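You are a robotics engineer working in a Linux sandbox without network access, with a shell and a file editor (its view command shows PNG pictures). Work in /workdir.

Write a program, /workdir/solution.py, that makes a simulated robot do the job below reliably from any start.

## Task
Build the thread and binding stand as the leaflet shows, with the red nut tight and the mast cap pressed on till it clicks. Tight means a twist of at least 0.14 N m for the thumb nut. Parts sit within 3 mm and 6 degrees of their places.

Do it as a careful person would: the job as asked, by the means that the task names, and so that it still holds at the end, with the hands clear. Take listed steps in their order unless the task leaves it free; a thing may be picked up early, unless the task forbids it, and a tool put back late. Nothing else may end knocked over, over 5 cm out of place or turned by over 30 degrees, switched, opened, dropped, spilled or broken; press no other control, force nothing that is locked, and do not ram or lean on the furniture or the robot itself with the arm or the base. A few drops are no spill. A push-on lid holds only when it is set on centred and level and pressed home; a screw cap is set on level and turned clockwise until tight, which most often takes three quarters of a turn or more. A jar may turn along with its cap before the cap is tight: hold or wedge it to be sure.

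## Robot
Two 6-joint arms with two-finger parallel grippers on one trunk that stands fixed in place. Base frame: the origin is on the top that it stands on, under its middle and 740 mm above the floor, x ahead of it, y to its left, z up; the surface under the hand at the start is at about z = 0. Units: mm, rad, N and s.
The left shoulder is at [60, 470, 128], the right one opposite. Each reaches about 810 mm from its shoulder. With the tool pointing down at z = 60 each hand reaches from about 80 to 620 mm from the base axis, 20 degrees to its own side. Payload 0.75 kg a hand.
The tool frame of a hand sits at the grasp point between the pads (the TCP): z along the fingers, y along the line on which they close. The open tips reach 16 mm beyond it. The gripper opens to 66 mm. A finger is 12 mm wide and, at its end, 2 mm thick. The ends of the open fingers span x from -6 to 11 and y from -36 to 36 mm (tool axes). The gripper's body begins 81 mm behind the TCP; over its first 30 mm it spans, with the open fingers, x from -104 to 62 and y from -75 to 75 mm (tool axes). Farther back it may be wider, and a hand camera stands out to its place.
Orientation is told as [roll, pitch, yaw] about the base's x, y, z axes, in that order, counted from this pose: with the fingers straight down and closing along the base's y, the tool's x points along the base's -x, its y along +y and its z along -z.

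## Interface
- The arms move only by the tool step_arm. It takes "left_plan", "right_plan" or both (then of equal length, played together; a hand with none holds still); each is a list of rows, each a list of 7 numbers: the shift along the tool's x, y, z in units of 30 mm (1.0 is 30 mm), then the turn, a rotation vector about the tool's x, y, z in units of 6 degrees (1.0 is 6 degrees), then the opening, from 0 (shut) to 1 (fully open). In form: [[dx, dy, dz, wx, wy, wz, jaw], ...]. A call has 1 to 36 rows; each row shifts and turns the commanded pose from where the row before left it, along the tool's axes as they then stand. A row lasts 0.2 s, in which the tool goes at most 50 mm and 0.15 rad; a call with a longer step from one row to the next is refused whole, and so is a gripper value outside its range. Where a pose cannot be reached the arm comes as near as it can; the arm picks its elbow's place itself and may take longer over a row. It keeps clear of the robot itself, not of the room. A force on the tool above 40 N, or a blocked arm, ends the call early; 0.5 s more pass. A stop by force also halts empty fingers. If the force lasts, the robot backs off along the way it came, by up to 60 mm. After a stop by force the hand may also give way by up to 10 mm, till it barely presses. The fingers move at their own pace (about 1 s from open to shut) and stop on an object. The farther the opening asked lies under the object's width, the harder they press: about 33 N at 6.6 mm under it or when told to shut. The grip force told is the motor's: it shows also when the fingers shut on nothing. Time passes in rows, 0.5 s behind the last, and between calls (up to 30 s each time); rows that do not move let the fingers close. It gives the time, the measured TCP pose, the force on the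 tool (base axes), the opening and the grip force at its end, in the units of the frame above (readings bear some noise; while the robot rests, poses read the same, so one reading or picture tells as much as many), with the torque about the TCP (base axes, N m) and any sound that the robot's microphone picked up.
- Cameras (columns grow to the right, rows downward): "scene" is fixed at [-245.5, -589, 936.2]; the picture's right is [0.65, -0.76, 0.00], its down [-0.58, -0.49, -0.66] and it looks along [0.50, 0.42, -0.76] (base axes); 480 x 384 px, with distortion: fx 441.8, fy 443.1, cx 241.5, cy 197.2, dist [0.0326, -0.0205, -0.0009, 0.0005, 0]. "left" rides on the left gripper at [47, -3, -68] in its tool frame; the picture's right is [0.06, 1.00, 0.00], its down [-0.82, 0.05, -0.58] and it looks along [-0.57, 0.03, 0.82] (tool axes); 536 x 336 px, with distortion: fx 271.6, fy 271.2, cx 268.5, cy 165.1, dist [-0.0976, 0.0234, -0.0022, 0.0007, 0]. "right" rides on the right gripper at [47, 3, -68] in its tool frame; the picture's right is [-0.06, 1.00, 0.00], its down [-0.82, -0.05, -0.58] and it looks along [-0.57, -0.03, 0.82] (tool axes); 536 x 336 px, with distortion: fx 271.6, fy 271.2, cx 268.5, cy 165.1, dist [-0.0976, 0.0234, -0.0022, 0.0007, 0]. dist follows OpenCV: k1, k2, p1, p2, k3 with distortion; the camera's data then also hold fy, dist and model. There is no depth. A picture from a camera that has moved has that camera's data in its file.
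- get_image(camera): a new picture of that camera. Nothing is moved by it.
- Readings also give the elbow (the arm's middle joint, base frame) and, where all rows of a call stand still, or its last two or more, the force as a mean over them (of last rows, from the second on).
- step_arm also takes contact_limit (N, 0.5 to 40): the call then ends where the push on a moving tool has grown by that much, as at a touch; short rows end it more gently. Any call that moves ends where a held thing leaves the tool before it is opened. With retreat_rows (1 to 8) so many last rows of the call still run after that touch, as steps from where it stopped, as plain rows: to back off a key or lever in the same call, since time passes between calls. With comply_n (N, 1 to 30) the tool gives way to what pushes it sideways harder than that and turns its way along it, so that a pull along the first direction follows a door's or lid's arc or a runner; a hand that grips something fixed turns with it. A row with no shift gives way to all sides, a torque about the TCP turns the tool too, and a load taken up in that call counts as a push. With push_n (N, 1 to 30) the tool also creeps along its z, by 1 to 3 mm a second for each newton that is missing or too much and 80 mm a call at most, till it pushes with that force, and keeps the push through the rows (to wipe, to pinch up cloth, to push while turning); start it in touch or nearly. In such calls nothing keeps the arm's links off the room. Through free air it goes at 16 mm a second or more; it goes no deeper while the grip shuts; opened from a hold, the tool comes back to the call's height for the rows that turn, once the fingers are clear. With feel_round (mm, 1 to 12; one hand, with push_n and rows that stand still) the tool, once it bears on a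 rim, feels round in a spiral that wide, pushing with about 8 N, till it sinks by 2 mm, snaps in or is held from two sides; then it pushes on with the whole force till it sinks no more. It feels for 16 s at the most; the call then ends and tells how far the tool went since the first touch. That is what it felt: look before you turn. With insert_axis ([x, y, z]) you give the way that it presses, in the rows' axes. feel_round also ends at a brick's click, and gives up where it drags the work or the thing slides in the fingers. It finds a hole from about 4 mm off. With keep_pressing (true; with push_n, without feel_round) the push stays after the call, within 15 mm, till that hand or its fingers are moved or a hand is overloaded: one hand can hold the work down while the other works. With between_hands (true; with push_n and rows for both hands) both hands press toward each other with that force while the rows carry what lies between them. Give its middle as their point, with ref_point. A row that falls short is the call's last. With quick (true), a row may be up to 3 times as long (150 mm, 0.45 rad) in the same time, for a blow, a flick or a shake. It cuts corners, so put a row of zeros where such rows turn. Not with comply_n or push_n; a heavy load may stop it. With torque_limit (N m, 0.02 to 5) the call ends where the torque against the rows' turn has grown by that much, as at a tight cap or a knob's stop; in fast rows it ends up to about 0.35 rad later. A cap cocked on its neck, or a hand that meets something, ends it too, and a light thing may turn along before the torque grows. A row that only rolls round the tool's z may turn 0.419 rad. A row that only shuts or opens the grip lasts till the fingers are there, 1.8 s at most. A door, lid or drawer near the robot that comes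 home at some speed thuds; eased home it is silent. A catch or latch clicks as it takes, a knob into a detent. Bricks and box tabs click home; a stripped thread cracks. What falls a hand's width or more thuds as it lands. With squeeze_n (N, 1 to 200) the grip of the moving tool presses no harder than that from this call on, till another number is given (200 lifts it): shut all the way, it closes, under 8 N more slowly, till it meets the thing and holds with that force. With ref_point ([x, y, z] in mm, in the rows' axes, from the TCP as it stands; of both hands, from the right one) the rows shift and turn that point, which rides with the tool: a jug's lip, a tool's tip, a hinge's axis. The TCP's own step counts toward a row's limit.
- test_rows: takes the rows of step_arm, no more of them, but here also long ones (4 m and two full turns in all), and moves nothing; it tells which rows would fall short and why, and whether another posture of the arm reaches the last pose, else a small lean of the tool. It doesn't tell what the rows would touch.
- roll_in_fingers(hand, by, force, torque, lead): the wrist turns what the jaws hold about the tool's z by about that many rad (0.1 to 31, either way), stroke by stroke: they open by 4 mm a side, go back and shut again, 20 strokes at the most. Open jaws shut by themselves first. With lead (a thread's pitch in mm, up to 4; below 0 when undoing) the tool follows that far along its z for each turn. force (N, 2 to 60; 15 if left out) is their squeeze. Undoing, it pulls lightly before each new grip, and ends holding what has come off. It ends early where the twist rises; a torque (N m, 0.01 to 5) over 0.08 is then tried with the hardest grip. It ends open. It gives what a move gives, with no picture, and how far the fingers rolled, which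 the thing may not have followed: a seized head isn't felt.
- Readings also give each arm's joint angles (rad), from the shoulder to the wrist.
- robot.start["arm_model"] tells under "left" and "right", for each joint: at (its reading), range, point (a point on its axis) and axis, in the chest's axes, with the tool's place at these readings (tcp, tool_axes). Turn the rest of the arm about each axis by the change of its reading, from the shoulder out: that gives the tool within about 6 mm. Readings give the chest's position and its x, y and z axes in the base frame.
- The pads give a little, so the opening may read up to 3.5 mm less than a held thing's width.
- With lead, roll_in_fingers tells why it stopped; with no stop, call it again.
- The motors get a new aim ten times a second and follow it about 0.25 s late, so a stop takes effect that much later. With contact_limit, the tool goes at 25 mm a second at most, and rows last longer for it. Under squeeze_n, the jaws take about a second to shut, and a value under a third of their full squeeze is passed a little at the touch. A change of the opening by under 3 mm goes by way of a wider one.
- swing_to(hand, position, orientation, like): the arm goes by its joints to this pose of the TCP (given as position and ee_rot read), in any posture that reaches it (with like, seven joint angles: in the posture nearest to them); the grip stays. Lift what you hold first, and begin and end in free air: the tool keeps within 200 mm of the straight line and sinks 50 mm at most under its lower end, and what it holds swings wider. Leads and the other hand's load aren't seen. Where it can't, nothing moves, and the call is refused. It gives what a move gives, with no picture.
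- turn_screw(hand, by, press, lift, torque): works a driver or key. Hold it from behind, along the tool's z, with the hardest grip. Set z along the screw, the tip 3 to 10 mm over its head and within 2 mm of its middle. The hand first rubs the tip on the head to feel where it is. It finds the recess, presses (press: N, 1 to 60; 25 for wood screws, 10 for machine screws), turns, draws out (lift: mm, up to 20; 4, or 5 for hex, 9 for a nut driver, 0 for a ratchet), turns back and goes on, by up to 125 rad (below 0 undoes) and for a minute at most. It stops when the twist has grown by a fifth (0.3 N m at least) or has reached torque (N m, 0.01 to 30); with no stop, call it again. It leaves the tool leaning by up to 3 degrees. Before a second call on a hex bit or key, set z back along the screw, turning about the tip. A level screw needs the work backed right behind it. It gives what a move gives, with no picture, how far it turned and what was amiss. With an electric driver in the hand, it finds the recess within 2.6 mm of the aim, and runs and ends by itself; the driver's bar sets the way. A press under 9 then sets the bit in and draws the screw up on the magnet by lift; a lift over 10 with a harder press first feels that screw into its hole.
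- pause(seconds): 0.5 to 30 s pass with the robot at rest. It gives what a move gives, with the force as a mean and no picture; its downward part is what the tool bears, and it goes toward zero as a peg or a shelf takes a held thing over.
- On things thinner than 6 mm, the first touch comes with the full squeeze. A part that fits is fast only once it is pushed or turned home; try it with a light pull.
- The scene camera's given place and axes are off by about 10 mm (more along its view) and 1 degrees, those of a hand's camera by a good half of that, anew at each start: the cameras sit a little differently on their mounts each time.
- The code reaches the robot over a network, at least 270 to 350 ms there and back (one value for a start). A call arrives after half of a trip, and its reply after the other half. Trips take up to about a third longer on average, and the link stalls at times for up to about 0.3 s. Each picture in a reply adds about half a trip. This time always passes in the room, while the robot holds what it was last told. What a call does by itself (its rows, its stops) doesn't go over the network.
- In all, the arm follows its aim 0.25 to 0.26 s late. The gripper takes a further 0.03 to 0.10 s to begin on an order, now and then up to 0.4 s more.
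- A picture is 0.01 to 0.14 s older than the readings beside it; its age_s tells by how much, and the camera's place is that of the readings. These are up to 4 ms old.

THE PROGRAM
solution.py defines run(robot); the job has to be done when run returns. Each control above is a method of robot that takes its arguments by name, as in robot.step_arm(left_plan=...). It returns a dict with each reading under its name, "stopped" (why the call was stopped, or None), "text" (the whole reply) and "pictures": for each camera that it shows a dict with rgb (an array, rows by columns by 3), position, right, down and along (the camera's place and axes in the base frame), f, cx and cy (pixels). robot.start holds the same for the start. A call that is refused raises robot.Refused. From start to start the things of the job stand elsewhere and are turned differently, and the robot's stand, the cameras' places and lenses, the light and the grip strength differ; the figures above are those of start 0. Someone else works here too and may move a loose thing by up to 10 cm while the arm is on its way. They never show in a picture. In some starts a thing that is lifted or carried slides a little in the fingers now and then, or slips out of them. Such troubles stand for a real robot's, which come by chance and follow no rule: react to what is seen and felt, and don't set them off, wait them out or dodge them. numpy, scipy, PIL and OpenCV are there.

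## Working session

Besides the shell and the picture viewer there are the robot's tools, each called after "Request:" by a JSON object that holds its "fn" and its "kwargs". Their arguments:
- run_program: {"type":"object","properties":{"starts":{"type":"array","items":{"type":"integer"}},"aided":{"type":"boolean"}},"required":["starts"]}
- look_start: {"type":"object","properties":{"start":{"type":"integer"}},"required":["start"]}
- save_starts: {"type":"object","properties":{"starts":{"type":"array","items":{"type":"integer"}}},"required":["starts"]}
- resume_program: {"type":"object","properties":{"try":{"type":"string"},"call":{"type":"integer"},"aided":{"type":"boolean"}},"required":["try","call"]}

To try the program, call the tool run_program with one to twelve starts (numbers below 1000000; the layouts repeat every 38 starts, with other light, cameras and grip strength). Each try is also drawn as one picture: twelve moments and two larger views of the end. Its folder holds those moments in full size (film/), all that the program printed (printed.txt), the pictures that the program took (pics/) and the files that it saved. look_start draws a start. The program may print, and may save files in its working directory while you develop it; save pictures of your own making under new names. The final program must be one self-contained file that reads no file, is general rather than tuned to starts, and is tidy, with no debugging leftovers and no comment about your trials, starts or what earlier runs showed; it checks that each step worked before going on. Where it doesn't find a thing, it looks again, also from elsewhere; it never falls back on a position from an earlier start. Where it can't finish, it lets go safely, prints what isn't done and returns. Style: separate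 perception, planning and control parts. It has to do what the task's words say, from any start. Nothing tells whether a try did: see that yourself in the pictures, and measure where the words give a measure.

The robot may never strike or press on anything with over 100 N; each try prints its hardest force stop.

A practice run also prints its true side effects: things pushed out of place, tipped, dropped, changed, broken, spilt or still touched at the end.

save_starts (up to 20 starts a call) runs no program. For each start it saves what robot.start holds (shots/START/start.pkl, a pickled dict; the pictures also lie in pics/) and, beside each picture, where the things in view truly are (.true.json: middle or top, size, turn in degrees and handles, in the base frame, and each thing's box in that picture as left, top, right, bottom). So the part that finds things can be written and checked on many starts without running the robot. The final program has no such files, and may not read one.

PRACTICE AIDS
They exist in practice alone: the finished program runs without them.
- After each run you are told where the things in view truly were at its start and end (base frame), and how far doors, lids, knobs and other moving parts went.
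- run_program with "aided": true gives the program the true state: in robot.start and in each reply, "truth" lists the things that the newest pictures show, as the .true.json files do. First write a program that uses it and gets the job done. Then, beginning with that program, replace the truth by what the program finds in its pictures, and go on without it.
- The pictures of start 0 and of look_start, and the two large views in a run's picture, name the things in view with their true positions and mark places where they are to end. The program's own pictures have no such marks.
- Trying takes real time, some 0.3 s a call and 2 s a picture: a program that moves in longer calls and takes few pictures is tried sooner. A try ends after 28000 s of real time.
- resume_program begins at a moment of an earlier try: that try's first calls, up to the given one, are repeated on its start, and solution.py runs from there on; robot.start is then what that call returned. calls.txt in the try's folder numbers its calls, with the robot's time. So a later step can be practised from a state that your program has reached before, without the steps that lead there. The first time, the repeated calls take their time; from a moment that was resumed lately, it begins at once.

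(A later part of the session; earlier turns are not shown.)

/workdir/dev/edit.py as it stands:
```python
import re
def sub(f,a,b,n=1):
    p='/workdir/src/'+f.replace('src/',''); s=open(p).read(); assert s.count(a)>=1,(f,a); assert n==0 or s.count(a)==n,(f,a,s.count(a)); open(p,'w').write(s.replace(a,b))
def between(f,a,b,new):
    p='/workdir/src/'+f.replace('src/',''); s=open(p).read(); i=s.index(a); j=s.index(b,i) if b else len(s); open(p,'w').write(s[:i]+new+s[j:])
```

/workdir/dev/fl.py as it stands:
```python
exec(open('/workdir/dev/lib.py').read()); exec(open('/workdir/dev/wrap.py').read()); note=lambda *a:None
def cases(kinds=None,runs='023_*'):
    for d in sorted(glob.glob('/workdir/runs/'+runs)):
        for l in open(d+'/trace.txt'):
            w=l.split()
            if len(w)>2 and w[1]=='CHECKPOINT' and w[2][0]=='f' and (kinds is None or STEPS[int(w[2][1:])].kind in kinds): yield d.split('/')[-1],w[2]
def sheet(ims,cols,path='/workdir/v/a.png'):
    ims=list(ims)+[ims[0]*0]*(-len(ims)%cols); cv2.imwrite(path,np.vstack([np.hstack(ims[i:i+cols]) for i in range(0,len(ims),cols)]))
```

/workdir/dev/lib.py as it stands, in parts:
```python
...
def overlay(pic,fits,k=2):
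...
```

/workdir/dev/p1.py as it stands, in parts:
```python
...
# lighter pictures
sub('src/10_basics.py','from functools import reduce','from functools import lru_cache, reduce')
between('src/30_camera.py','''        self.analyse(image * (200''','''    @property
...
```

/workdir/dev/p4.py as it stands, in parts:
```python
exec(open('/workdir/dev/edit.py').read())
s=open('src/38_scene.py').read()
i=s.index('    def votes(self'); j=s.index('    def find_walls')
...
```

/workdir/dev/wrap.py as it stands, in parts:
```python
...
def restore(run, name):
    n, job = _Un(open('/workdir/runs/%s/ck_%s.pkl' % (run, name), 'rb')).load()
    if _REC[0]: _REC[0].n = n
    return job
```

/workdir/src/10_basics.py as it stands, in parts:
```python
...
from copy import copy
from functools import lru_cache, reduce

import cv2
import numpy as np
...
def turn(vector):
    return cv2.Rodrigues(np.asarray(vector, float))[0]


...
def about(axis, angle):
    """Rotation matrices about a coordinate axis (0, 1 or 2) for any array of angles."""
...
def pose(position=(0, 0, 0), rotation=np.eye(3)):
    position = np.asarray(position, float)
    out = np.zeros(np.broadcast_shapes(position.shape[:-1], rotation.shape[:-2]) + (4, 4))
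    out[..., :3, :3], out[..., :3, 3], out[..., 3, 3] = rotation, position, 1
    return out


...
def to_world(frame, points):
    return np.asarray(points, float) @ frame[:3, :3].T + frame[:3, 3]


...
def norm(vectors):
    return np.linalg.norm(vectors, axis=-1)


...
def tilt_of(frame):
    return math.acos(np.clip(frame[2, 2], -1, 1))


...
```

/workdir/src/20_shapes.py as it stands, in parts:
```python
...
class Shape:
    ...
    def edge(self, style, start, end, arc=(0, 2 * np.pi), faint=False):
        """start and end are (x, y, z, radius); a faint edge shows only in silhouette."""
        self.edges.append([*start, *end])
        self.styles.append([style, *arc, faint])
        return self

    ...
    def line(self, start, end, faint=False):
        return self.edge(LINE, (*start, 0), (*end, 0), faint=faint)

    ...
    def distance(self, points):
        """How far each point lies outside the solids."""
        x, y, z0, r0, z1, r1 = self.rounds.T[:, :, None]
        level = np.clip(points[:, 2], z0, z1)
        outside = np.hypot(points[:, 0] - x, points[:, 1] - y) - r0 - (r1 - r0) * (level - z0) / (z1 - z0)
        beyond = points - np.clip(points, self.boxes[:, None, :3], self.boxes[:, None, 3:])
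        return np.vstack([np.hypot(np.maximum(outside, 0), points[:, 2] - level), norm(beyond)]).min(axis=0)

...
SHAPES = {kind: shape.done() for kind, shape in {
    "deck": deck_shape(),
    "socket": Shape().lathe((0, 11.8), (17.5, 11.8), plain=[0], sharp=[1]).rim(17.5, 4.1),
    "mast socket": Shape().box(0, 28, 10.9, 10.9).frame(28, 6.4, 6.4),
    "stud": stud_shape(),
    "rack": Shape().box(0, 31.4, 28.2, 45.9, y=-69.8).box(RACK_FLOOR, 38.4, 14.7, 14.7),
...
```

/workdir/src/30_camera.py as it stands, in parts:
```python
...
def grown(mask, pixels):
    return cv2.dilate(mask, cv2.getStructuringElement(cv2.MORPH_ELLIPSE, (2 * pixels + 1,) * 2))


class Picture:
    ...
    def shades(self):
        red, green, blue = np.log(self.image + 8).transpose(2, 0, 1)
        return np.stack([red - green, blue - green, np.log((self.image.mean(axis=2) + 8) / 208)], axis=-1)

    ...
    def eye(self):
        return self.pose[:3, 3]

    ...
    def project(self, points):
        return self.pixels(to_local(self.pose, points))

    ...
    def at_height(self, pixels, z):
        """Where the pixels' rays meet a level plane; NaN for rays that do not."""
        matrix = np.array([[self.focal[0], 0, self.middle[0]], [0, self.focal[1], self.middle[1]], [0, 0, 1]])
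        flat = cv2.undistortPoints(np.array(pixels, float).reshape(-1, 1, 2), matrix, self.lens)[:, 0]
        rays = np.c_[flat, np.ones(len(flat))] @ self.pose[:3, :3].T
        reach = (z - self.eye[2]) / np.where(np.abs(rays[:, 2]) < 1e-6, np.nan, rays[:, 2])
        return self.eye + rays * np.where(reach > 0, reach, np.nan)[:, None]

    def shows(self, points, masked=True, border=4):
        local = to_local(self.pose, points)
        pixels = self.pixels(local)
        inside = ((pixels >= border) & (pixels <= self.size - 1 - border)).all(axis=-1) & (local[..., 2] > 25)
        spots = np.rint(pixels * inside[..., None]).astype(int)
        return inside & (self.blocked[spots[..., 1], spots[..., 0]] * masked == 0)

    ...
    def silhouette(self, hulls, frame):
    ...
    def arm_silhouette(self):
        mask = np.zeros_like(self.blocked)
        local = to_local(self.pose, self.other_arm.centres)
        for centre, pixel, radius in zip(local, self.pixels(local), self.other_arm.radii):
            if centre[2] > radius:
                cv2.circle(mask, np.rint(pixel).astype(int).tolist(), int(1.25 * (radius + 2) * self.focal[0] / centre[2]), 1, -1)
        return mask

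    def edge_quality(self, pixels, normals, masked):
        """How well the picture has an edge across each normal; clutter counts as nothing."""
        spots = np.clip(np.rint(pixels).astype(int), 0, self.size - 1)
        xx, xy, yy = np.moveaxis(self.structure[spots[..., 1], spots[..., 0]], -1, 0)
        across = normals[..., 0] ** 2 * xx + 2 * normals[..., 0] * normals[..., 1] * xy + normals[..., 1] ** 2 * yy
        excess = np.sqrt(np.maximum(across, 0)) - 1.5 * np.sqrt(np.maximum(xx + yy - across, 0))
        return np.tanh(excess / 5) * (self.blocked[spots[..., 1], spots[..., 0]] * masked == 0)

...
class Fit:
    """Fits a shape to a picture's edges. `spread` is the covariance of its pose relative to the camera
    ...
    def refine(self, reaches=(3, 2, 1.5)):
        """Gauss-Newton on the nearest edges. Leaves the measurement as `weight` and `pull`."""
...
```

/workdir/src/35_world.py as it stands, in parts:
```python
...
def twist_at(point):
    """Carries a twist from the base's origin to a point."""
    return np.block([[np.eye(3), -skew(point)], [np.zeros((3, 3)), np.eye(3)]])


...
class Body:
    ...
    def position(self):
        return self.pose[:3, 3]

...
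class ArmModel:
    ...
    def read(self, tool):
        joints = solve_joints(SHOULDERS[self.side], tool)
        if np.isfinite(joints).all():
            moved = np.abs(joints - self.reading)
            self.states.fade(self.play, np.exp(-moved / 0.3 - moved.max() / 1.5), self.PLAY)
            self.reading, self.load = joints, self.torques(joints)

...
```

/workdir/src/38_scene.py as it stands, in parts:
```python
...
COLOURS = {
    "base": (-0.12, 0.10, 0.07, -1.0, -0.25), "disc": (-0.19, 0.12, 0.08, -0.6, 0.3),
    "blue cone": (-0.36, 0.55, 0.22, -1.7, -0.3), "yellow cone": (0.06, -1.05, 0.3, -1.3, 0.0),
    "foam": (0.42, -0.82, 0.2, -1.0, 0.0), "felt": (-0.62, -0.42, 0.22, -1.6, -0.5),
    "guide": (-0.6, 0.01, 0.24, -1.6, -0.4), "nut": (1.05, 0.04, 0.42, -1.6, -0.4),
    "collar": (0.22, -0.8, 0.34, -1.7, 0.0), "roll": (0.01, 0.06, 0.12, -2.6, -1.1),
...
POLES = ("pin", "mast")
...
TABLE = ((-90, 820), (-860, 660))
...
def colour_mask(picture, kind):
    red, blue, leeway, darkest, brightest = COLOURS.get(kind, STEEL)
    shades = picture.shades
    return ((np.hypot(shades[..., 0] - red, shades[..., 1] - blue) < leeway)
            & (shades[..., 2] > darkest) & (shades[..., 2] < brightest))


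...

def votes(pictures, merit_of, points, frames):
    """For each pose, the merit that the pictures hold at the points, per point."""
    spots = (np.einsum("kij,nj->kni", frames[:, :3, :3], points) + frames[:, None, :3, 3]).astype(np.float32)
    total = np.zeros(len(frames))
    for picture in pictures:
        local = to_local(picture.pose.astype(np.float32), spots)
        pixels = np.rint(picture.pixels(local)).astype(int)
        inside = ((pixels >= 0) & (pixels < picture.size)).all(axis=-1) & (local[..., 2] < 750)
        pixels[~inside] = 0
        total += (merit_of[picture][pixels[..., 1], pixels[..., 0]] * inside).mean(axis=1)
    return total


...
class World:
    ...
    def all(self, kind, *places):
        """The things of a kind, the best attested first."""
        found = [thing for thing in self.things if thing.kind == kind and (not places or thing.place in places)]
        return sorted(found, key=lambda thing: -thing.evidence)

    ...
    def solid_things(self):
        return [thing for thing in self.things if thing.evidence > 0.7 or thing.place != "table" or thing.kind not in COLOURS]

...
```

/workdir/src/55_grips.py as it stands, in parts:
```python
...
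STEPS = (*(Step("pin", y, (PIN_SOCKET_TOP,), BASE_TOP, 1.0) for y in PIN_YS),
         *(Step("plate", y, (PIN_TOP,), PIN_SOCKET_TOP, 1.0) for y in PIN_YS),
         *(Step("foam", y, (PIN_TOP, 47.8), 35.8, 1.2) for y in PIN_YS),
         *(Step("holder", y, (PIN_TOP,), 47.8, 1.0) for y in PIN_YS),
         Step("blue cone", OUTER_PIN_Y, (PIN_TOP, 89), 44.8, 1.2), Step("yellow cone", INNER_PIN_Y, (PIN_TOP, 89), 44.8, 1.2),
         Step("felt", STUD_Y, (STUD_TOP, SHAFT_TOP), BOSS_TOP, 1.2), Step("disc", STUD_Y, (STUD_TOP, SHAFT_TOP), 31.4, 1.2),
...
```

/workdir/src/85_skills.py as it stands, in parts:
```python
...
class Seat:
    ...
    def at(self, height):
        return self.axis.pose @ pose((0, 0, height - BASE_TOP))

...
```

```bash
cd /workdir && ls runs/021_start1 | grep -v '^o_' | tr '\n' ' '; echo; grep "not where" runs/0*/trace.txt; for f in runs/021_start1/*.txt runs/021_start1/*.json; do echo "== $f"; head -c 1200 $f; done 2>/dev/null | head -120
```

```text
calls.pkl calls.txt ck_0.pkl ck_1.pkl ck_10.pkl ck_11.pkl ck_12.pkl ck_13.pkl ck_14.pkl ck_15.pkl ck_16.pkl ck_17.pkl ck_18.pkl ck_19.pkl ck_2.pkl ck_3.pkl ck_4.pkl ck_5.pkl ck_6.pkl ck_7.pkl ck_8.pkl ck_9.pkl film film.png moves.pkl pics printed.txt solution.py trace.txt 
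runs/018_start2/trace.txt:317 SETBACK the holder is not where it was
runs/020_start13/trace.txt:84 SETBACK the disc is not where it was
runs/021_start1/trace.txt:261 SETBACK the holder is not where it was
runs/021_start21/trace.txt:411 SETBACK the felt is not where it was
runs/022_start1/trace.txt:64 SETBACK the nut is not where it was
runs/022_start29/trace.txt:46 SETBACK the felt is not where it was
== runs/021_start1/calls.txt
1 1.5 s step_arm
2 5.0 s step_arm
3 6.0 s swing_to
4 7.7 s step_arm
5 11.7 s step_arm
6 12.7 s swing_to
7 14.2 s step_arm
8 14.5 s get_image
9 15.1 s get_image
10 17.8 s step_arm
11 18.1 s get_image
12 18.6 s get_image
13 22.8 s step_arm
14 23.1 s get_image
15 23.7 s get_image
16 26.6 s step_arm
17 26.9 s get_image
18 27.5 s get_image
19 30.2 s step_arm
20 30.5 s get_image
21 31.1 s get_image
22 33.6 s step_arm
23 34.0 s get_image
24 34.5 s get_image
25 37.0 s step_arm
26 37.4 s get_image
27 37.9 s get_image
28 39.9 s step_arm
29 40.2 s get_image
30 40.8 s get_image
31 43.9 s step_arm
32 44.2 s get_image
33 44.8 s get_image
34 46.9 s step_arm
35 47.2 s get_image
36 47.8 s get_image
37 49.9 s step_arm
38 50.2 s get_image
39 50.8 s get_image
40 53.9 s step_arm
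41 54.2 s get_image
42 54.8 s get_image
43 57.6 s step_arm
44 59.5 s swing_to
45 64.0 s step_arm
46 65.3 s get_image
47 69.9 s step_arm
48 71.2 s get_image
49 76.0 s step_arm
50 78.3 s step_arm
51 81.7 s step_arm
52 83.0 s get_image
53 87.5 s step_arm
54 88.7 s get_image
55 92.4 s step_arm
56 98.7 s step_arm
57 99.9 s get_image
58 109.5 s step_arm
59 110.7 s get_image
60 115.0 s step_arm
61 118.0 s step_arm
62 120.2 s step_arm
== runs/021_start1/printed.txt
all done
== runs/021_start1/trace.txt
0 start 1
1    move left 3 err [-0.5   0.89  8.4 ] F [0.7, -0.9, -3.8] 66.1
2    move left 13 err [-0.55  1.23  5.  ] F [3.8, -5.5, 4.0] 66.1
4    move right 4 err [-0.56 -2.16  8.6 ] F [-1.2, -2.2, -5.1] 66.1
5    move right 15 err [-0.84 -1.98  3.3 ] F [4.1, 7.3, 5.1] 66.1
42 CHECKPOINT 0 cpu 135.338
42 start 1 [np.float64(796.0), np.float64(-692.0)] [('socket', [0.0, 0.0]), ('mast socket', [0.0]), ('stud', [0.0]), ('rack', [np.float64(6.1)]), ('leaflet', [0.0]), ('pin', [np.float64(6.3), np.float64(4.5)]), ('plate', [np.float64(16.4), np.float64(13.8)]), ('foam', [np.float64(31.1), np.float64(28.0)]), ('holder', [np.float64(18.9), np.float64(13.8)]), ('blue cone', [np.float64(22.0)]), ('yellow cone', [np.float64(14.1)]), ('felt', [np.float64(9.7)]), ('disc', [np.float64(20.6), np.float64(17.7)]), ('roll', [np.float64(13.9)]), ('collar', [np.float64(23.6)]), ('nut', [np.float64(30.2)]), ('mast', [np.float64(2.5)]), ('guide', [np.float64(27.6)]), ('cap', [np.float64(19.5)]), ('base', [np.float64(28.1)])]
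42 ===== 0 pin
42 carry left -1.54 [470.21 106.29   6.  ] 55.5 0.0 False
43    move right 9 err [0.18 0.13 0.06] F [6.8, 1.4, 3.6] 65.9
45    move left 12 err [-0.19 -0.95  1.48] == runs/021_start1/*.json
```

```bash
cd /workdir && time python dev/f2.py "holder,blue cone,yellow cone" 0 10; python - <<'E'
exec(open('/workdir/dev/fl.py').read())
from collections import Counter
print(Counter(STEPS[int(c[1][1:])].kind for c in cases())); print(cv2.__version__, hasattr(cv2,'createLineSegmentDetector'))
E
```

```text
023_start12 f7 holder [] -> None [0.14 0.12 0.15 0.07 0.17 0.22 0.25 0.19] 2.8
023_start12 f8 blue cone [(np.float64(2.4), array([273.56, 221.26,   0.01]))] -> None [0.19 0.15 0.18 0.17 0.21 0.13 0.12 0.12 0.17 0.16] 6.5
023_start12 f9 yellow cone [(np.float64(2.5), array([449.1 , 376.71,   0.01]))] -> None [0.26 0.22 0.27 0.2  0.15 0.16 0.2  0.17] 4.0
023_start16 f6 holder [] -> None [ 0.29  0.28  0.01 -0.01  0.   -0.    0.29  0.24] 1.7
023_start16 f7 holder [] -> None [0.23 0.27 0.23 0.25 0.25 0.21 0.23 0.17 0.17 0.21] 2.0
023_start16 f8 blue cone [] -> None [0.14 0.08 0.08 0.14] 1.7
023_start17 f6 holder [] -> None [0.14 0.18 0.16 0.12 0.22 0.13 0.18 0.16 0.17 0.11] 3.2
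023_start17 f9 yellow cone [(np.float64(2.4), array([353.44, 278.86,   0.01]))] -> None [0.27 0.28 0.28 0.25 0.26 0.2  0.21 0.2  0.19 0.16] 4.3
023_start18 f7 holder [] -> None [0.16 0.17 0.18 0.18 0.2  0.09 0.17 0.16] 2.0
023_start18 f8 blue cone [(np.float64(2.3), array([179.07, 307.12,   0.  ]))] -> None [0.27 0.18 0.27 0.23 0.2  0.14 0.14 0.16 0.15 0.17] 4.6
Counter({'pin': 12, 'holder': 9, 'mast': 8, 'cap': 7, 'plate': 5, 'blue cone': 5, 'yellow cone': 5, 'disc': 4, 'nut': 4, 'collar': 3, 'guide': 2, 'roll': 2, 'foam': 1, 'felt': 1})
4.12.0 True
real	0m36.774s
user	0m36.675s
sys	0m0.772s
```

View /workdir/v/a.png

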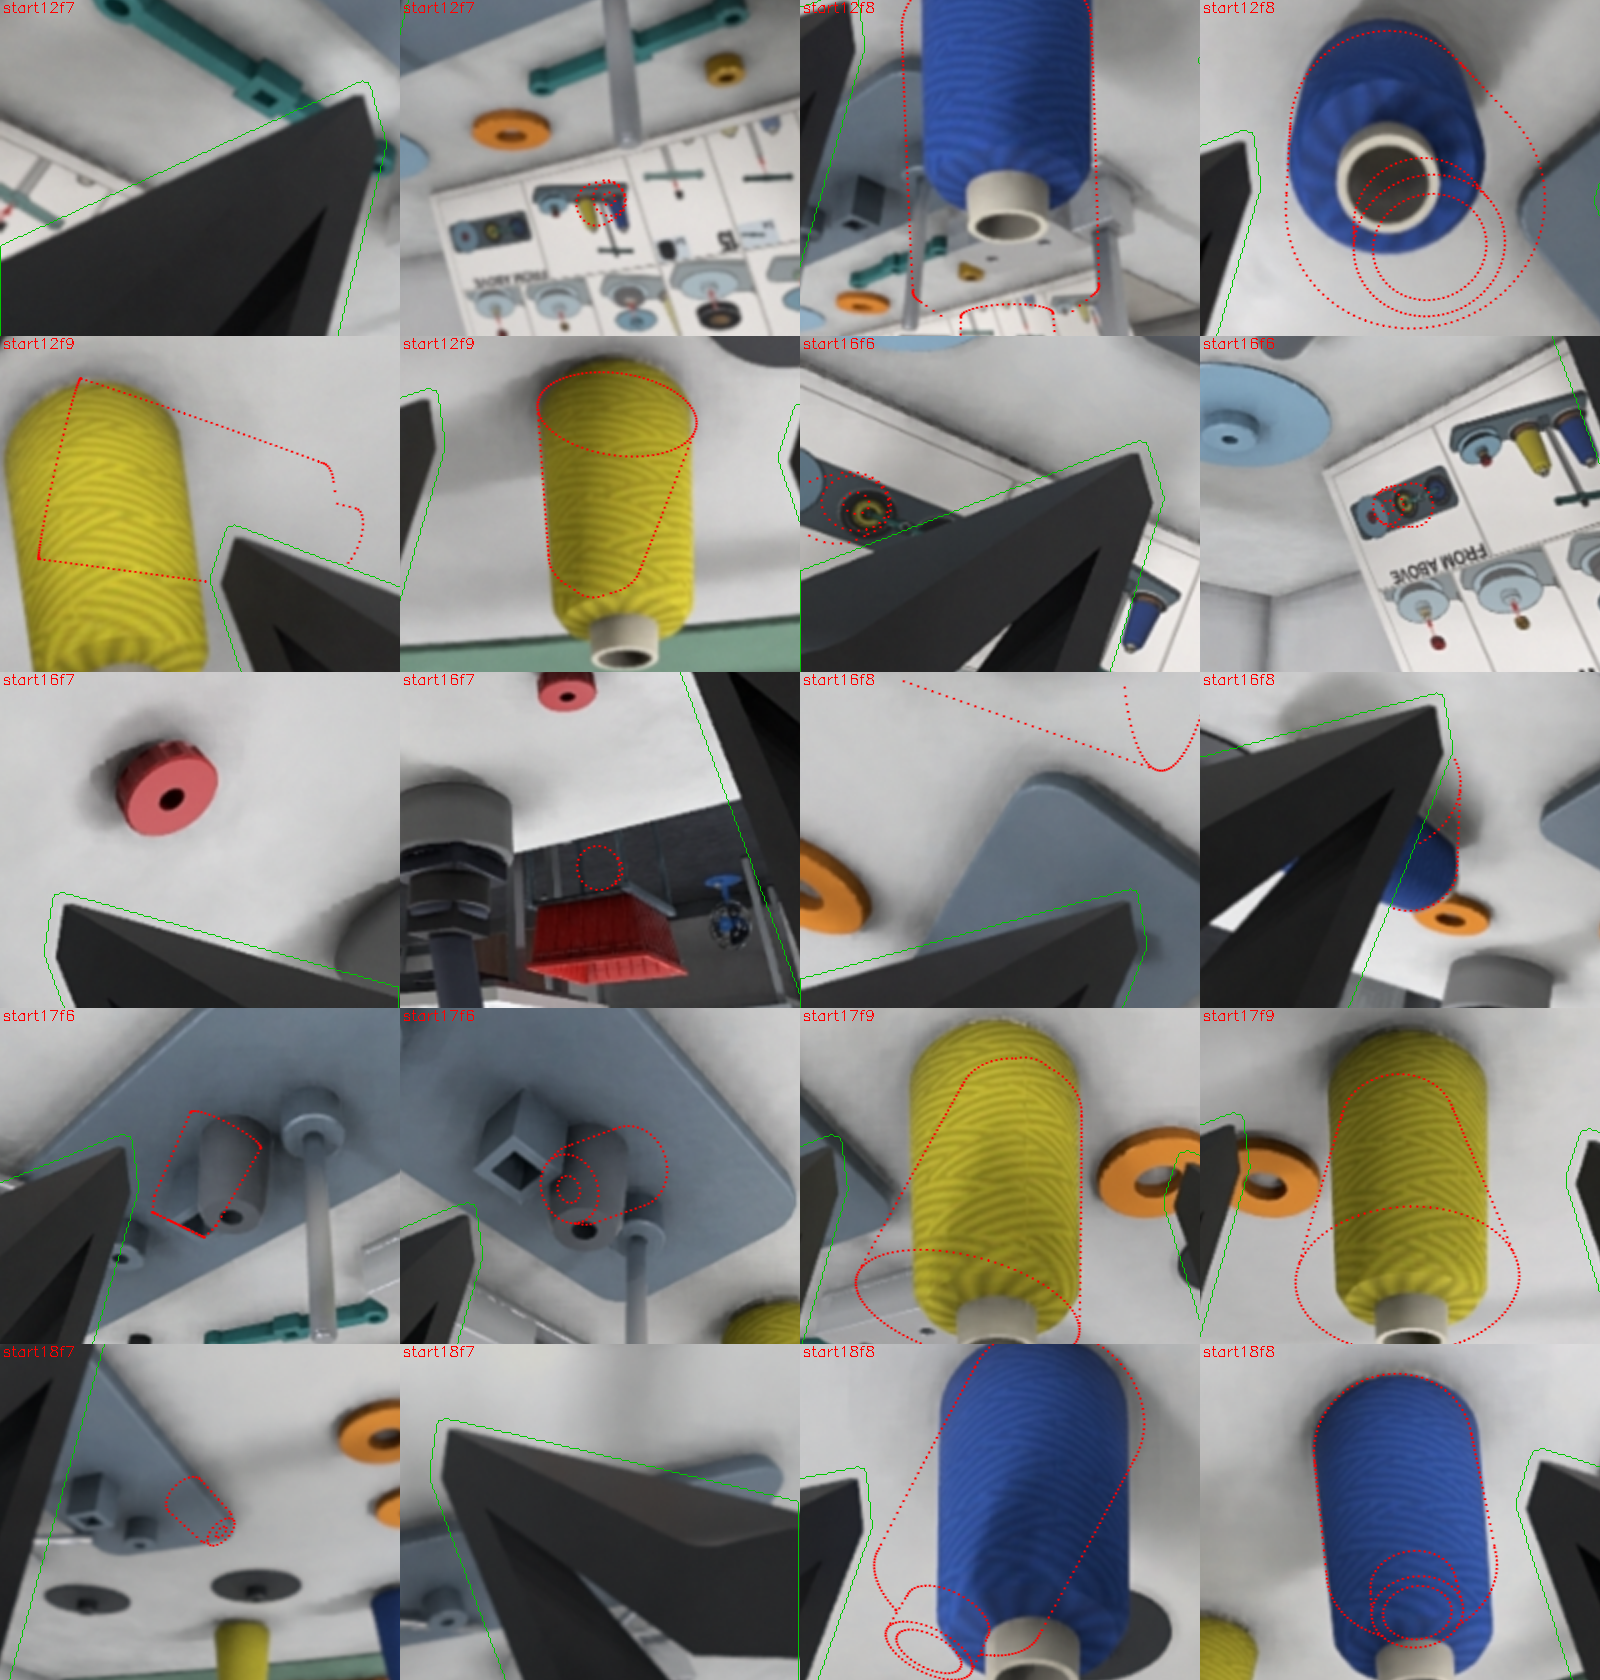

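```bash
cd /workdir && cat > src/39_fallen.py <<'E'


# ======================================================================================
# Perception 4: a part that has fallen, and may lie in any pose and on top of other things
# ======================================================================================

def turned_over(kind):
    """Turns a part end for end about its middle."""
    return pose(2 * SHAPES[kind].centre, about(0, np.pi))


class StraySearch:
    """Searches pictures from several sides for a part that no known thing accounts for.
    Its trial poses are those of the part's middle."""

    REACH, HIGHEST = 240.0, 45.0        # how far from the spot the part may lie, and how high up

    def __init__(self, world, pictures, kind, spot):
        self.pictures, self.kind, self.shape, self.spot = pictures, kind, SHAPES[kind], spot
        self.solids = [(thing.shape, thing.pose) for thing in world.solid_things()] + world.fixtures
        self.corners = np.array([(TABLE[0][0], world.walls[1] + 12), (world.walls[0] - 12, TABLE[1][1])])
        self.random = np.random.default_rng(0)
        self.hull = np.vstack(self.shape.hulls)[::5 if self.shape.rounds.size else 1] - self.shape.centre

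    def on_table(self, points):
        return ((points[..., :2] > self.corners[0]) & (points[..., :2] < self.corners[1])).all(axis=-1)

    def telling(self, picture):
        """The pixels that show the table or something that the part may lie on."""
        pixels = np.indices(picture.size[::-1])[::-1].reshape(2, -1).T
        hidden = picture.blocked | picture.arm_silhouette() | ~self.on_table(picture.at_height(pixels, 0)).reshape(picture.blocked.shape)
        for solid, frame in self.solids:
            if solid.high[2] > 125 and solid is not SHAPES["mast"]:
                hidden |= grown(picture.silhouette(solid.hulls, frame), 5)
        return hidden == 0

    def distinct(self, frames, merit, count):
        """The best poses, in groups that lie alike."""
        marks = np.hstack([frames[:, :3, 3], 0.8 * self.shape.radius * frames[:, :3, 2]])
        groups, pool = [], np.argsort(-merit)
        while len(pool) and len(groups) < count:
            near = norm(marks[pool] - marks[pool[0]]) < 6 + 0.5 * self.shape.radius
            groups.append(pool[near][:4])
            pool = pool[~near]
        return groups

    def narrow(self, frames, scales):
        """A random search that narrows in on a few distinct poses."""
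        for scale, count in zip(scales, np.geomspace(24, 5, len(scales))):
            lowest = (frames[:, 2, :3] @ self.hull.T).min(axis=1) + frames[:, 2, 3]
            frames[:, 2, 3] += np.clip(lowest, 0, self.HIGHEST) - lowest
            merit = self.merit(frames) - 0.003 * np.clip(lowest, 0, self.HIGHEST)
            groups = self.distinct(frames, merit, count)
            best = [frames[group[0]] for group in groups if merit[group[0]] > max(0.5 * merit.max(), 0.1)]
            parents = frames[np.concatenate(groups)]
            steps = self.random.normal(0, scale, (2, 40 * len(parents), 3)) * self.random.uniform(0.3, 1, (40 * len(parents), 1))
            jumps = pose(steps[0] * self.STEP, Rotation.from_rotvec(steps[1] * self.swing).as_matrix())
            frames = np.vstack([parents, np.repeat(parents, 40, axis=0) @ jumps])
        return [frame @ pose(-self.shape.centre) for frame in best]

    def polish(self, frame):
        """Fits a pose to the edges in all pictures; returns how well they bear it out, and the pose."""
        size, blur = min(self.shape.radius, 50), np.diag(np.square([0.5] * 3 + [0.005] * 3))
        for shift, reaches in ((4, (6, 4)), (3, (4, 3)), (1.5, (3, 2)), (0.8, (2, 1.5))):
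            carry = twist_at(-frame[:3, :3] @ self.shape.centre)
            spread = carry @ np.diag(np.square([shift] * 3 + [shift / size] * 3)) @ carry.T
            fits = [Fit(picture, self.shape, frame, spread, self.solids) for picture in self.pictures]
            fits = [fit for fit in fits if fit.refine(reaches)]
            terms = sum((np.linalg.solve(np.eye(6) + fit.weight @ blur, np.c_[fit.weight, fit.pull]) for fit in fits), np.zeros((6, 7)))
            change = spread @ np.linalg.solve(np.eye(6) + terms[:, :6] @ spread, terms[:, 6])
            frame = pose(frame[:3, 3] + change[:3], turn(change[3:]) @ frame[:3, :3])
        return sum(fit.match * fit.share for fit in fits) / (0.4 + sum(fit.share for fit in fits)), frame

    def best(self):
        """(match, pose) of the likeliest way that the part lies."""
        options = [self.polish(frame) for guess in self.guesses() for frame in (guess, guess @ turned_over(self.kind))]
        self.options = options
        return max(options, key=lambda option: option[0] + 0.02 * option[1][2, 2], default=(0, None))


class ColourSearch(StraySearch):
    """Looks for the pose whose silhouettes cover the most of the part's colour and the least else."""

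    STEP = 12.0

    def __init__(self, *arguments):
        super().__init__(*arguments)
        self.swing = 12 / min(self.shape.radius, 40)
        self.marks = {picture: self.colour_marks(picture) for picture in self.pictures}
        points = self.random.uniform(self.shape.low - 1, self.shape.high + 1, (20000, 3))
        points = points[np.abs(self.shape.distance(points) - 0.3) < 0.25][:100]
        self.normals = np.stack([self.shape.distance(points + 0.01 * axis) - self.shape.distance(points)
                                 for axis in np.eye(3)], axis=-1) * 100
        self.points = points - self.shape.centre - 0.8 * self.normals

    def colour_marks(self, picture):
        """Per pixel: 1 where it may show the part, -1 where it does not, 0 where it cannot tell."""
        colour = colour_mask(picture, self.kind)
        marks = np.where(colour, 1.0, -1.0) * self.telling(picture)
        for solid, frame in self.solids:
            area = grown(picture.silhouette(solid.hulls, frame), 2) > 0
            if solid is SHAPES["deck"] and area.any():
                own = norm(picture.shades[area][:, :2] - np.median(picture.shades[area][:, :2], axis=0))
                marks[area] *= np.where(colour[area] & (own < norm(picture.shades[area][:, :2] - COLOURS[self.kind][:2])), -1, 1)
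            elif area.any():
                marks[area] = np.maximum(marks[area], -0.2) * (colour[area].mean() < 0.3)
        return cv2.GaussianBlur(marks, (0, 0), 1.2)

    def merit(self, frames):
        total = np.zeros(len(frames))
        for picture in self.pictures:
            sights = np.einsum("ki,kij->kj", picture.eye - frames[:, :3, 3], frames[:, :3, :3])
            facing = 4 * np.maximum(sights @ self.normals.T, 0) / norm(sights)[:, None]
            total += votes([picture], self.marks, self.points, frames, facing)
        return total

    def guesses(self):
        span = np.arange(-self.REACH, self.REACH, 5.0)
        heights = np.arange(5, self.HIGHEST + self.shape.centre[2], 6.0)
        grid = np.stack(np.meshgrid(self.spot[0] + span, self.spot[1] + span, heights), axis=-1).reshape(-1, 3)
        grid = grid[self.on_table(grid)]
        star = 0.6 * self.points[:12]
        seeds = grid[np.argsort(-votes(self.pictures, self.marks, star, pose(grid)) + 0.003 * grid[:, 2])[:600]]
        tilts = self.random.integers(0, 2, 12000) * np.pi / 2 + self.random.normal(0, 0.12, 12000)
        turns = about(2, self.random.uniform(0, 2 * np.pi, 12000)) @ about(1, tilts)
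        return self.narrow(pose(np.repeat(seeds, 20, axis=0), turns), np.geomspace(1, 0.15, 10))


class PoleSearch(StraySearch):
    """Bare steel has no colour of its own: looks for a pair of straight edges that belong to nothing else."""

    STEP, swing = np.array([2.0, 2.0, 12.0]), 0.03

    def __init__(self, *arguments):
        super().__init__(*arguments)
        self.open = {picture: self.telling(picture) & ~self.known_edges(picture) for picture in self.pictures}

    def known_edges(self, picture):
        mask = np.zeros_like(picture.blocked)
        for solid, frame in self.solids:
            points = to_world(frame, Fit(picture, solid, frame, np.eye(6), self.solids).local)
            mask[tuple(np.rint(picture.project(points)).astype(int).T[::-1])] = 1
        return grown(mask, 3) > 0

    def lines(self, picture):
        """The rays through both ends of each long straight edge."""
        grey = np.clip(picture.image.mean(axis=2), 0, 255).astype(np.uint8)
        found = cv2.createLineSegmentDetector(quant=1.2).detect(grey)[0]
        ends = np.zeros((0, 2, 2)) if found is None else found.reshape(-1, 2, 2)
        spots = np.clip(np.rint(np.linspace(ends[:, 0], ends[:, 1], 9)).astype(int), 0, picture.size - 1)
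        length = norm(ends[:, 1] - ends[:, 0]) * self.open[picture][spots[..., 1], spots[..., 0]].mean(axis=0)
        ends = ends[np.argsort(-length)[:min(40, np.sum(length > 12))]]
        return picture.at_height(ends, 0).reshape(-1, 2, 3) - picture.eye if len(ends) else np.zeros((0, 2, 3))

    def merit(self, frames):
        stations = np.linspace(-0.95, 0.95, 16)[:, None] * self.shape.centre[2]
        axis = frames[:, None, :3, 3] + stations * frames[:, None, :3, 2]
        total = np.zeros(len(frames))
        for picture in self.pictures:
            across = np.cross(frames[:, :3, 2], frames[:, :3, 3] - picture.eye)
            across *= (4 if self.kind == "pin" else 7.5) / norm(across)[:, None]
            flanks = picture.project(np.stack([axis - across[:, None], axis + across[:, None]]))
            along = np.gradient(flanks[0], axis=1)
            normals = along[..., ::-1] * (-1, 1) / (norm(along)[..., None] + 1e-9)
            spots = np.clip(np.rint(flanks).astype(int), 0, picture.size - 1)
            quality = np.maximum(picture.edge_quality(flanks, normals, True), 0) * self.open[picture][spots[..., 1], spots[..., 0]]
            counted = picture.shows(axis) * self.open[picture][spots[..., 1], spots[..., 0]].any(axis=0)
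            total += ((quality.mean(axis=0) + np.sqrt(quality.prod(axis=0)) - 0.4) * counted).mean(axis=1)
        return total

    def guesses(self):
        rays, spans = {picture: self.lines(picture) for picture in self.pictures}, []
        for first, second in permutations(self.pictures, 2):
            planes = np.cross(rays[second][:, 0], rays[second][:, 1])
            reach = (planes @ (second.eye - first.eye)) / (rays[first] @ planes.T + 1e-9)
            spans.append((first.eye + np.einsum("aeb,aei->abei", reach, rays[first])).reshape(-1, 2, 3))
        spans = np.vstack(spans)
        spans = spans[((np.abs(spans[..., 2] - 35) < 42) & (norm(spans - self.spot * (1, 1, 0)) < 1.5 * self.REACH)).all(axis=1)]
        if not len(spans):
            return []
        along = (spans[:, 1] - spans[:, 0]) / norm(spans[:, 1] - spans[:, 0])[:, None]
        turns = about(2, np.arctan2(along[:, 1], along[:, 0])) @ about(1, np.arccos(along[:, 2]))
        shifts = [(2, y * self.shape.high[1], z * self.shape.centre[2]) for y in (-1, 0, 1) for z in (-0.6, -0.3, 0, 0.3, 0.6)]
        frames = (pose(spans.mean(axis=1), turns)[:, None] @ pose(shifts)).reshape(-1, 4, 4)
        return self.narrow(frames, np.geomspace(1.2, 0.3, 6))
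E
python - <<'E'
exec(open('/workdir/dev/edit.py').read())
sub('10_basics.py','from functools import lru_cache, reduce\n','from functools import lru_cache, reduce\nfrom itertools import permutations\n')
sub('38_scene.py','def votes(pictures, merit_of, points, frames):','def votes(pictures, merit_of, points, frames, weights=1.0):')
sub('38_scene.py','pixels[..., 0]] * inside).mean(axis=1)','pixels[..., 0]] * inside * weights).mean(axis=1)')
E
cat > dev/f2.py <<'E'
exec(open('/workdir/dev/fl.py').read())
ims=[]; RUNS=os.environ.get('RUNS','023_*')
for run,ck in list(cases(sys.argv[1].split(','),RUNS))[int(sys.argv[2]):int(sys.argv[3])]:
    job=restore(run,ck); w=job.world; kind=job.kind; t0=time.time(); at=job.at[:3,3]
    pics=[p for i,p in enumerate(job.pics) if all(norm(p.eye-q.eye)>20 for q in job.pics[:i])]
    near=[t for t in w.all(kind,'table') if t.part.start>max([0]+[u.part.start for u in w.things if u.kind=='stud']) and norm(t.position[:2]-at[:2])<240]
    w.things=[t for t in w.things if t not in near]
    S=(PoleSearch if kind in POLES else ColourSearch)(w,pics,kind,at); match,best=S.best()
    print(run[4:],ck,kind,len(pics),[(round(float(n.evidence),1),n.position) for n in near],'->',best is not None and (to_world(best,S.shape.centre).round(),round(tilt_of(best)*57)),np.sort([o[0] for o in S.options])[::-1][:6],round(time.time()-t0,1),flush=True)
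    for p in pics[:2]:
        fits=[(Fit(p,SHAPES[kind],best,np.eye(6)),match>0.4,'')] if best is not None else []
        im=overlay(p,fits,1); 
        c=np.clip(p.project(to_world(best,SHAPES[kind].centre) if best is not None else at*(1,1,0)),(130,100),(406,236)).astype(int)
        if len(sys.argv)>4:
            cv2.putText(im,run[4:]+ck,(2,12),0,.5,(0,0,255)); ims.append(im)
            if kind in POLES:
                m=im.copy(); m[~S.open[p]]//=2
                for r in S.lines(p): a,b=p.project(r+p.eye); cv2.line(m,tuple(a.astype(int)),tuple(b.astype(int)),(0,0,255))
                ims.append(m)
            else: ims.append(cv2.cvtColor(np.uint8(127+127*S.marks[p]),cv2.COLOR_GRAY2BGR))
        else:
            im=im[c[1]-100:c[1]+100,c[0]-130:c[0]+130].copy(); cv2.putText(im,'%s%s %.2f'%(run[9:],ck,match),(2,12),0,.5,(0,0,255)); ims.append(im)
sheet(ims,4 if len(sys.argv)>4 else 6)
E
head -5 dev/lib.py; sed -i '1s/^/import os\n/' dev/fl.py; time python dev/f2.py "holder,blue cone,yellow cone" 0 19
```

```text
import glob,pickle,json,sys,time
sys.path.insert(0,'/workdir')
for f in sorted(glob.glob('/workdir/src/[0-9]*.py')): exec(compile(open(f).read(),f,'exec'))
from mont import mont
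np.set_printoptions(precision=2,suppress=True,linewidth=200)
start12 f7 holder 2 [] -> (array([437.,  10.,  19.]), 100) [0.21 0.2  0.19 0.19 0.19 0.19] 7.1
start12 f8 blue cone 3 [(2.4, array([273.56, 221.26,   0.01]))] -> (array([283., 216.,  62.]), 13) [0.26 0.21 0.2  0.19 0.19 0.18] 13.0
start12 f9 yellow cone 3 [(2.5, array([449.1 , 376.71,   0.01]))] -> (array([458., 413.,  64.]), 39) [0.33 0.29 0.29 0.28 0.26 0.25] 14.1
start16 f6 holder 2 [] -> (array([ 417., -219.,   14.]), 92) [0.74 0.74 0.36 0.36 0.28 0.28] 7.8
start16 f7 holder 2 [] -> (array([430.,   5.,  15.]), 78) [0.3  0.3  0.27 0.27 0.26 0.25] 8.5
start16 f8 blue cone 2 [] -> (array([149., 216.,  28.]), 96) [0.25 0.2  0.19 0.18 0.16 0.16] 10.8
start17 f6 holder 2 [] -> (array([345., 112.,  33.]), 43) [0.23 0.22 0.22 0.21 0.2  0.18] 9.7
start17 f9 yellow cone 3 [(2.4, array([353.44, 278.86,   0.01]))] -> (array([382., 272.,  39.]), 95) [0.36 0.31 0.28 0.28 0.28 0.27] 15.8
start18 f7 holder 2 [] -> (array([ 199., -145.,   14.]), 94) [0.56 0.36 0.29 0.27 0.26 0.24] 9.1
start18 f8 blue cone 2 [(2.3, array([179.07, 307.12,   0.  ]))] -> (array([159., 322.,  39.]), 95) [0.32 0.26 0.23 0.22 0.21 0.2 ] 13.3
start22 f6 holder 3 [(2.8, array([509.42, -75.01,   0.  ]))] -> (array([509., -75.,  21.]), 0) [0.8  0.8  0.39 0.38 0.3  0.3 ] 13.6
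start22 f9 yellow cone 3 [(2.3, array([220.29, 110.89,   0.01]))] -> (array([222., 104.,  64.]), 11) [0.28 0.27 0.26 0.26 0.25 0.24] 19.7
start5 f6 holder 2 [] -> (array([162.,   1.,  14.]), 93) [0.71 0.7  0.35 0.31 0.3  0.27] 12.0
start5 f8 blue cone 3 [(2.4, array([514.23, 261.14,   0.  ]))] -> (array([522., 254.,  61.]), 13) [0.25 0.22 0.21 0.2  0.19 0.19] 22.5
start6 f7 holder 2 [] -> (array([255., -47.,  23.]), 28) [0.34 0.29 0.29 0.26 0.24 0.24] 11.4
start6 f9 yellow cone 2 [] -> (array([519., -34.,  58.]), 13) [0.27 0.24 0.23 0.23 0.23 0.23] 15.1
start8 f6 holder 2 [] -> (array([364.,  -8.,  14.]), 91) [0.19 0.19 0.17 0.16 0.16 0.15] 11.8
start8 f8 blue cone 2 [] -> (array([448., 353.,  31.]), 100) [0.4  0.35 0.35 0.34 0.33 0.26] 12.5
start8 f9 yellow cone 2 [] -> (array([179.,  84.,  28.]), 95) [0.44 0.23 0.22 0.21 0.2  0.19] 10.9
real	4m0.607s
user	4m1.390s
sys	0m26.956s
```

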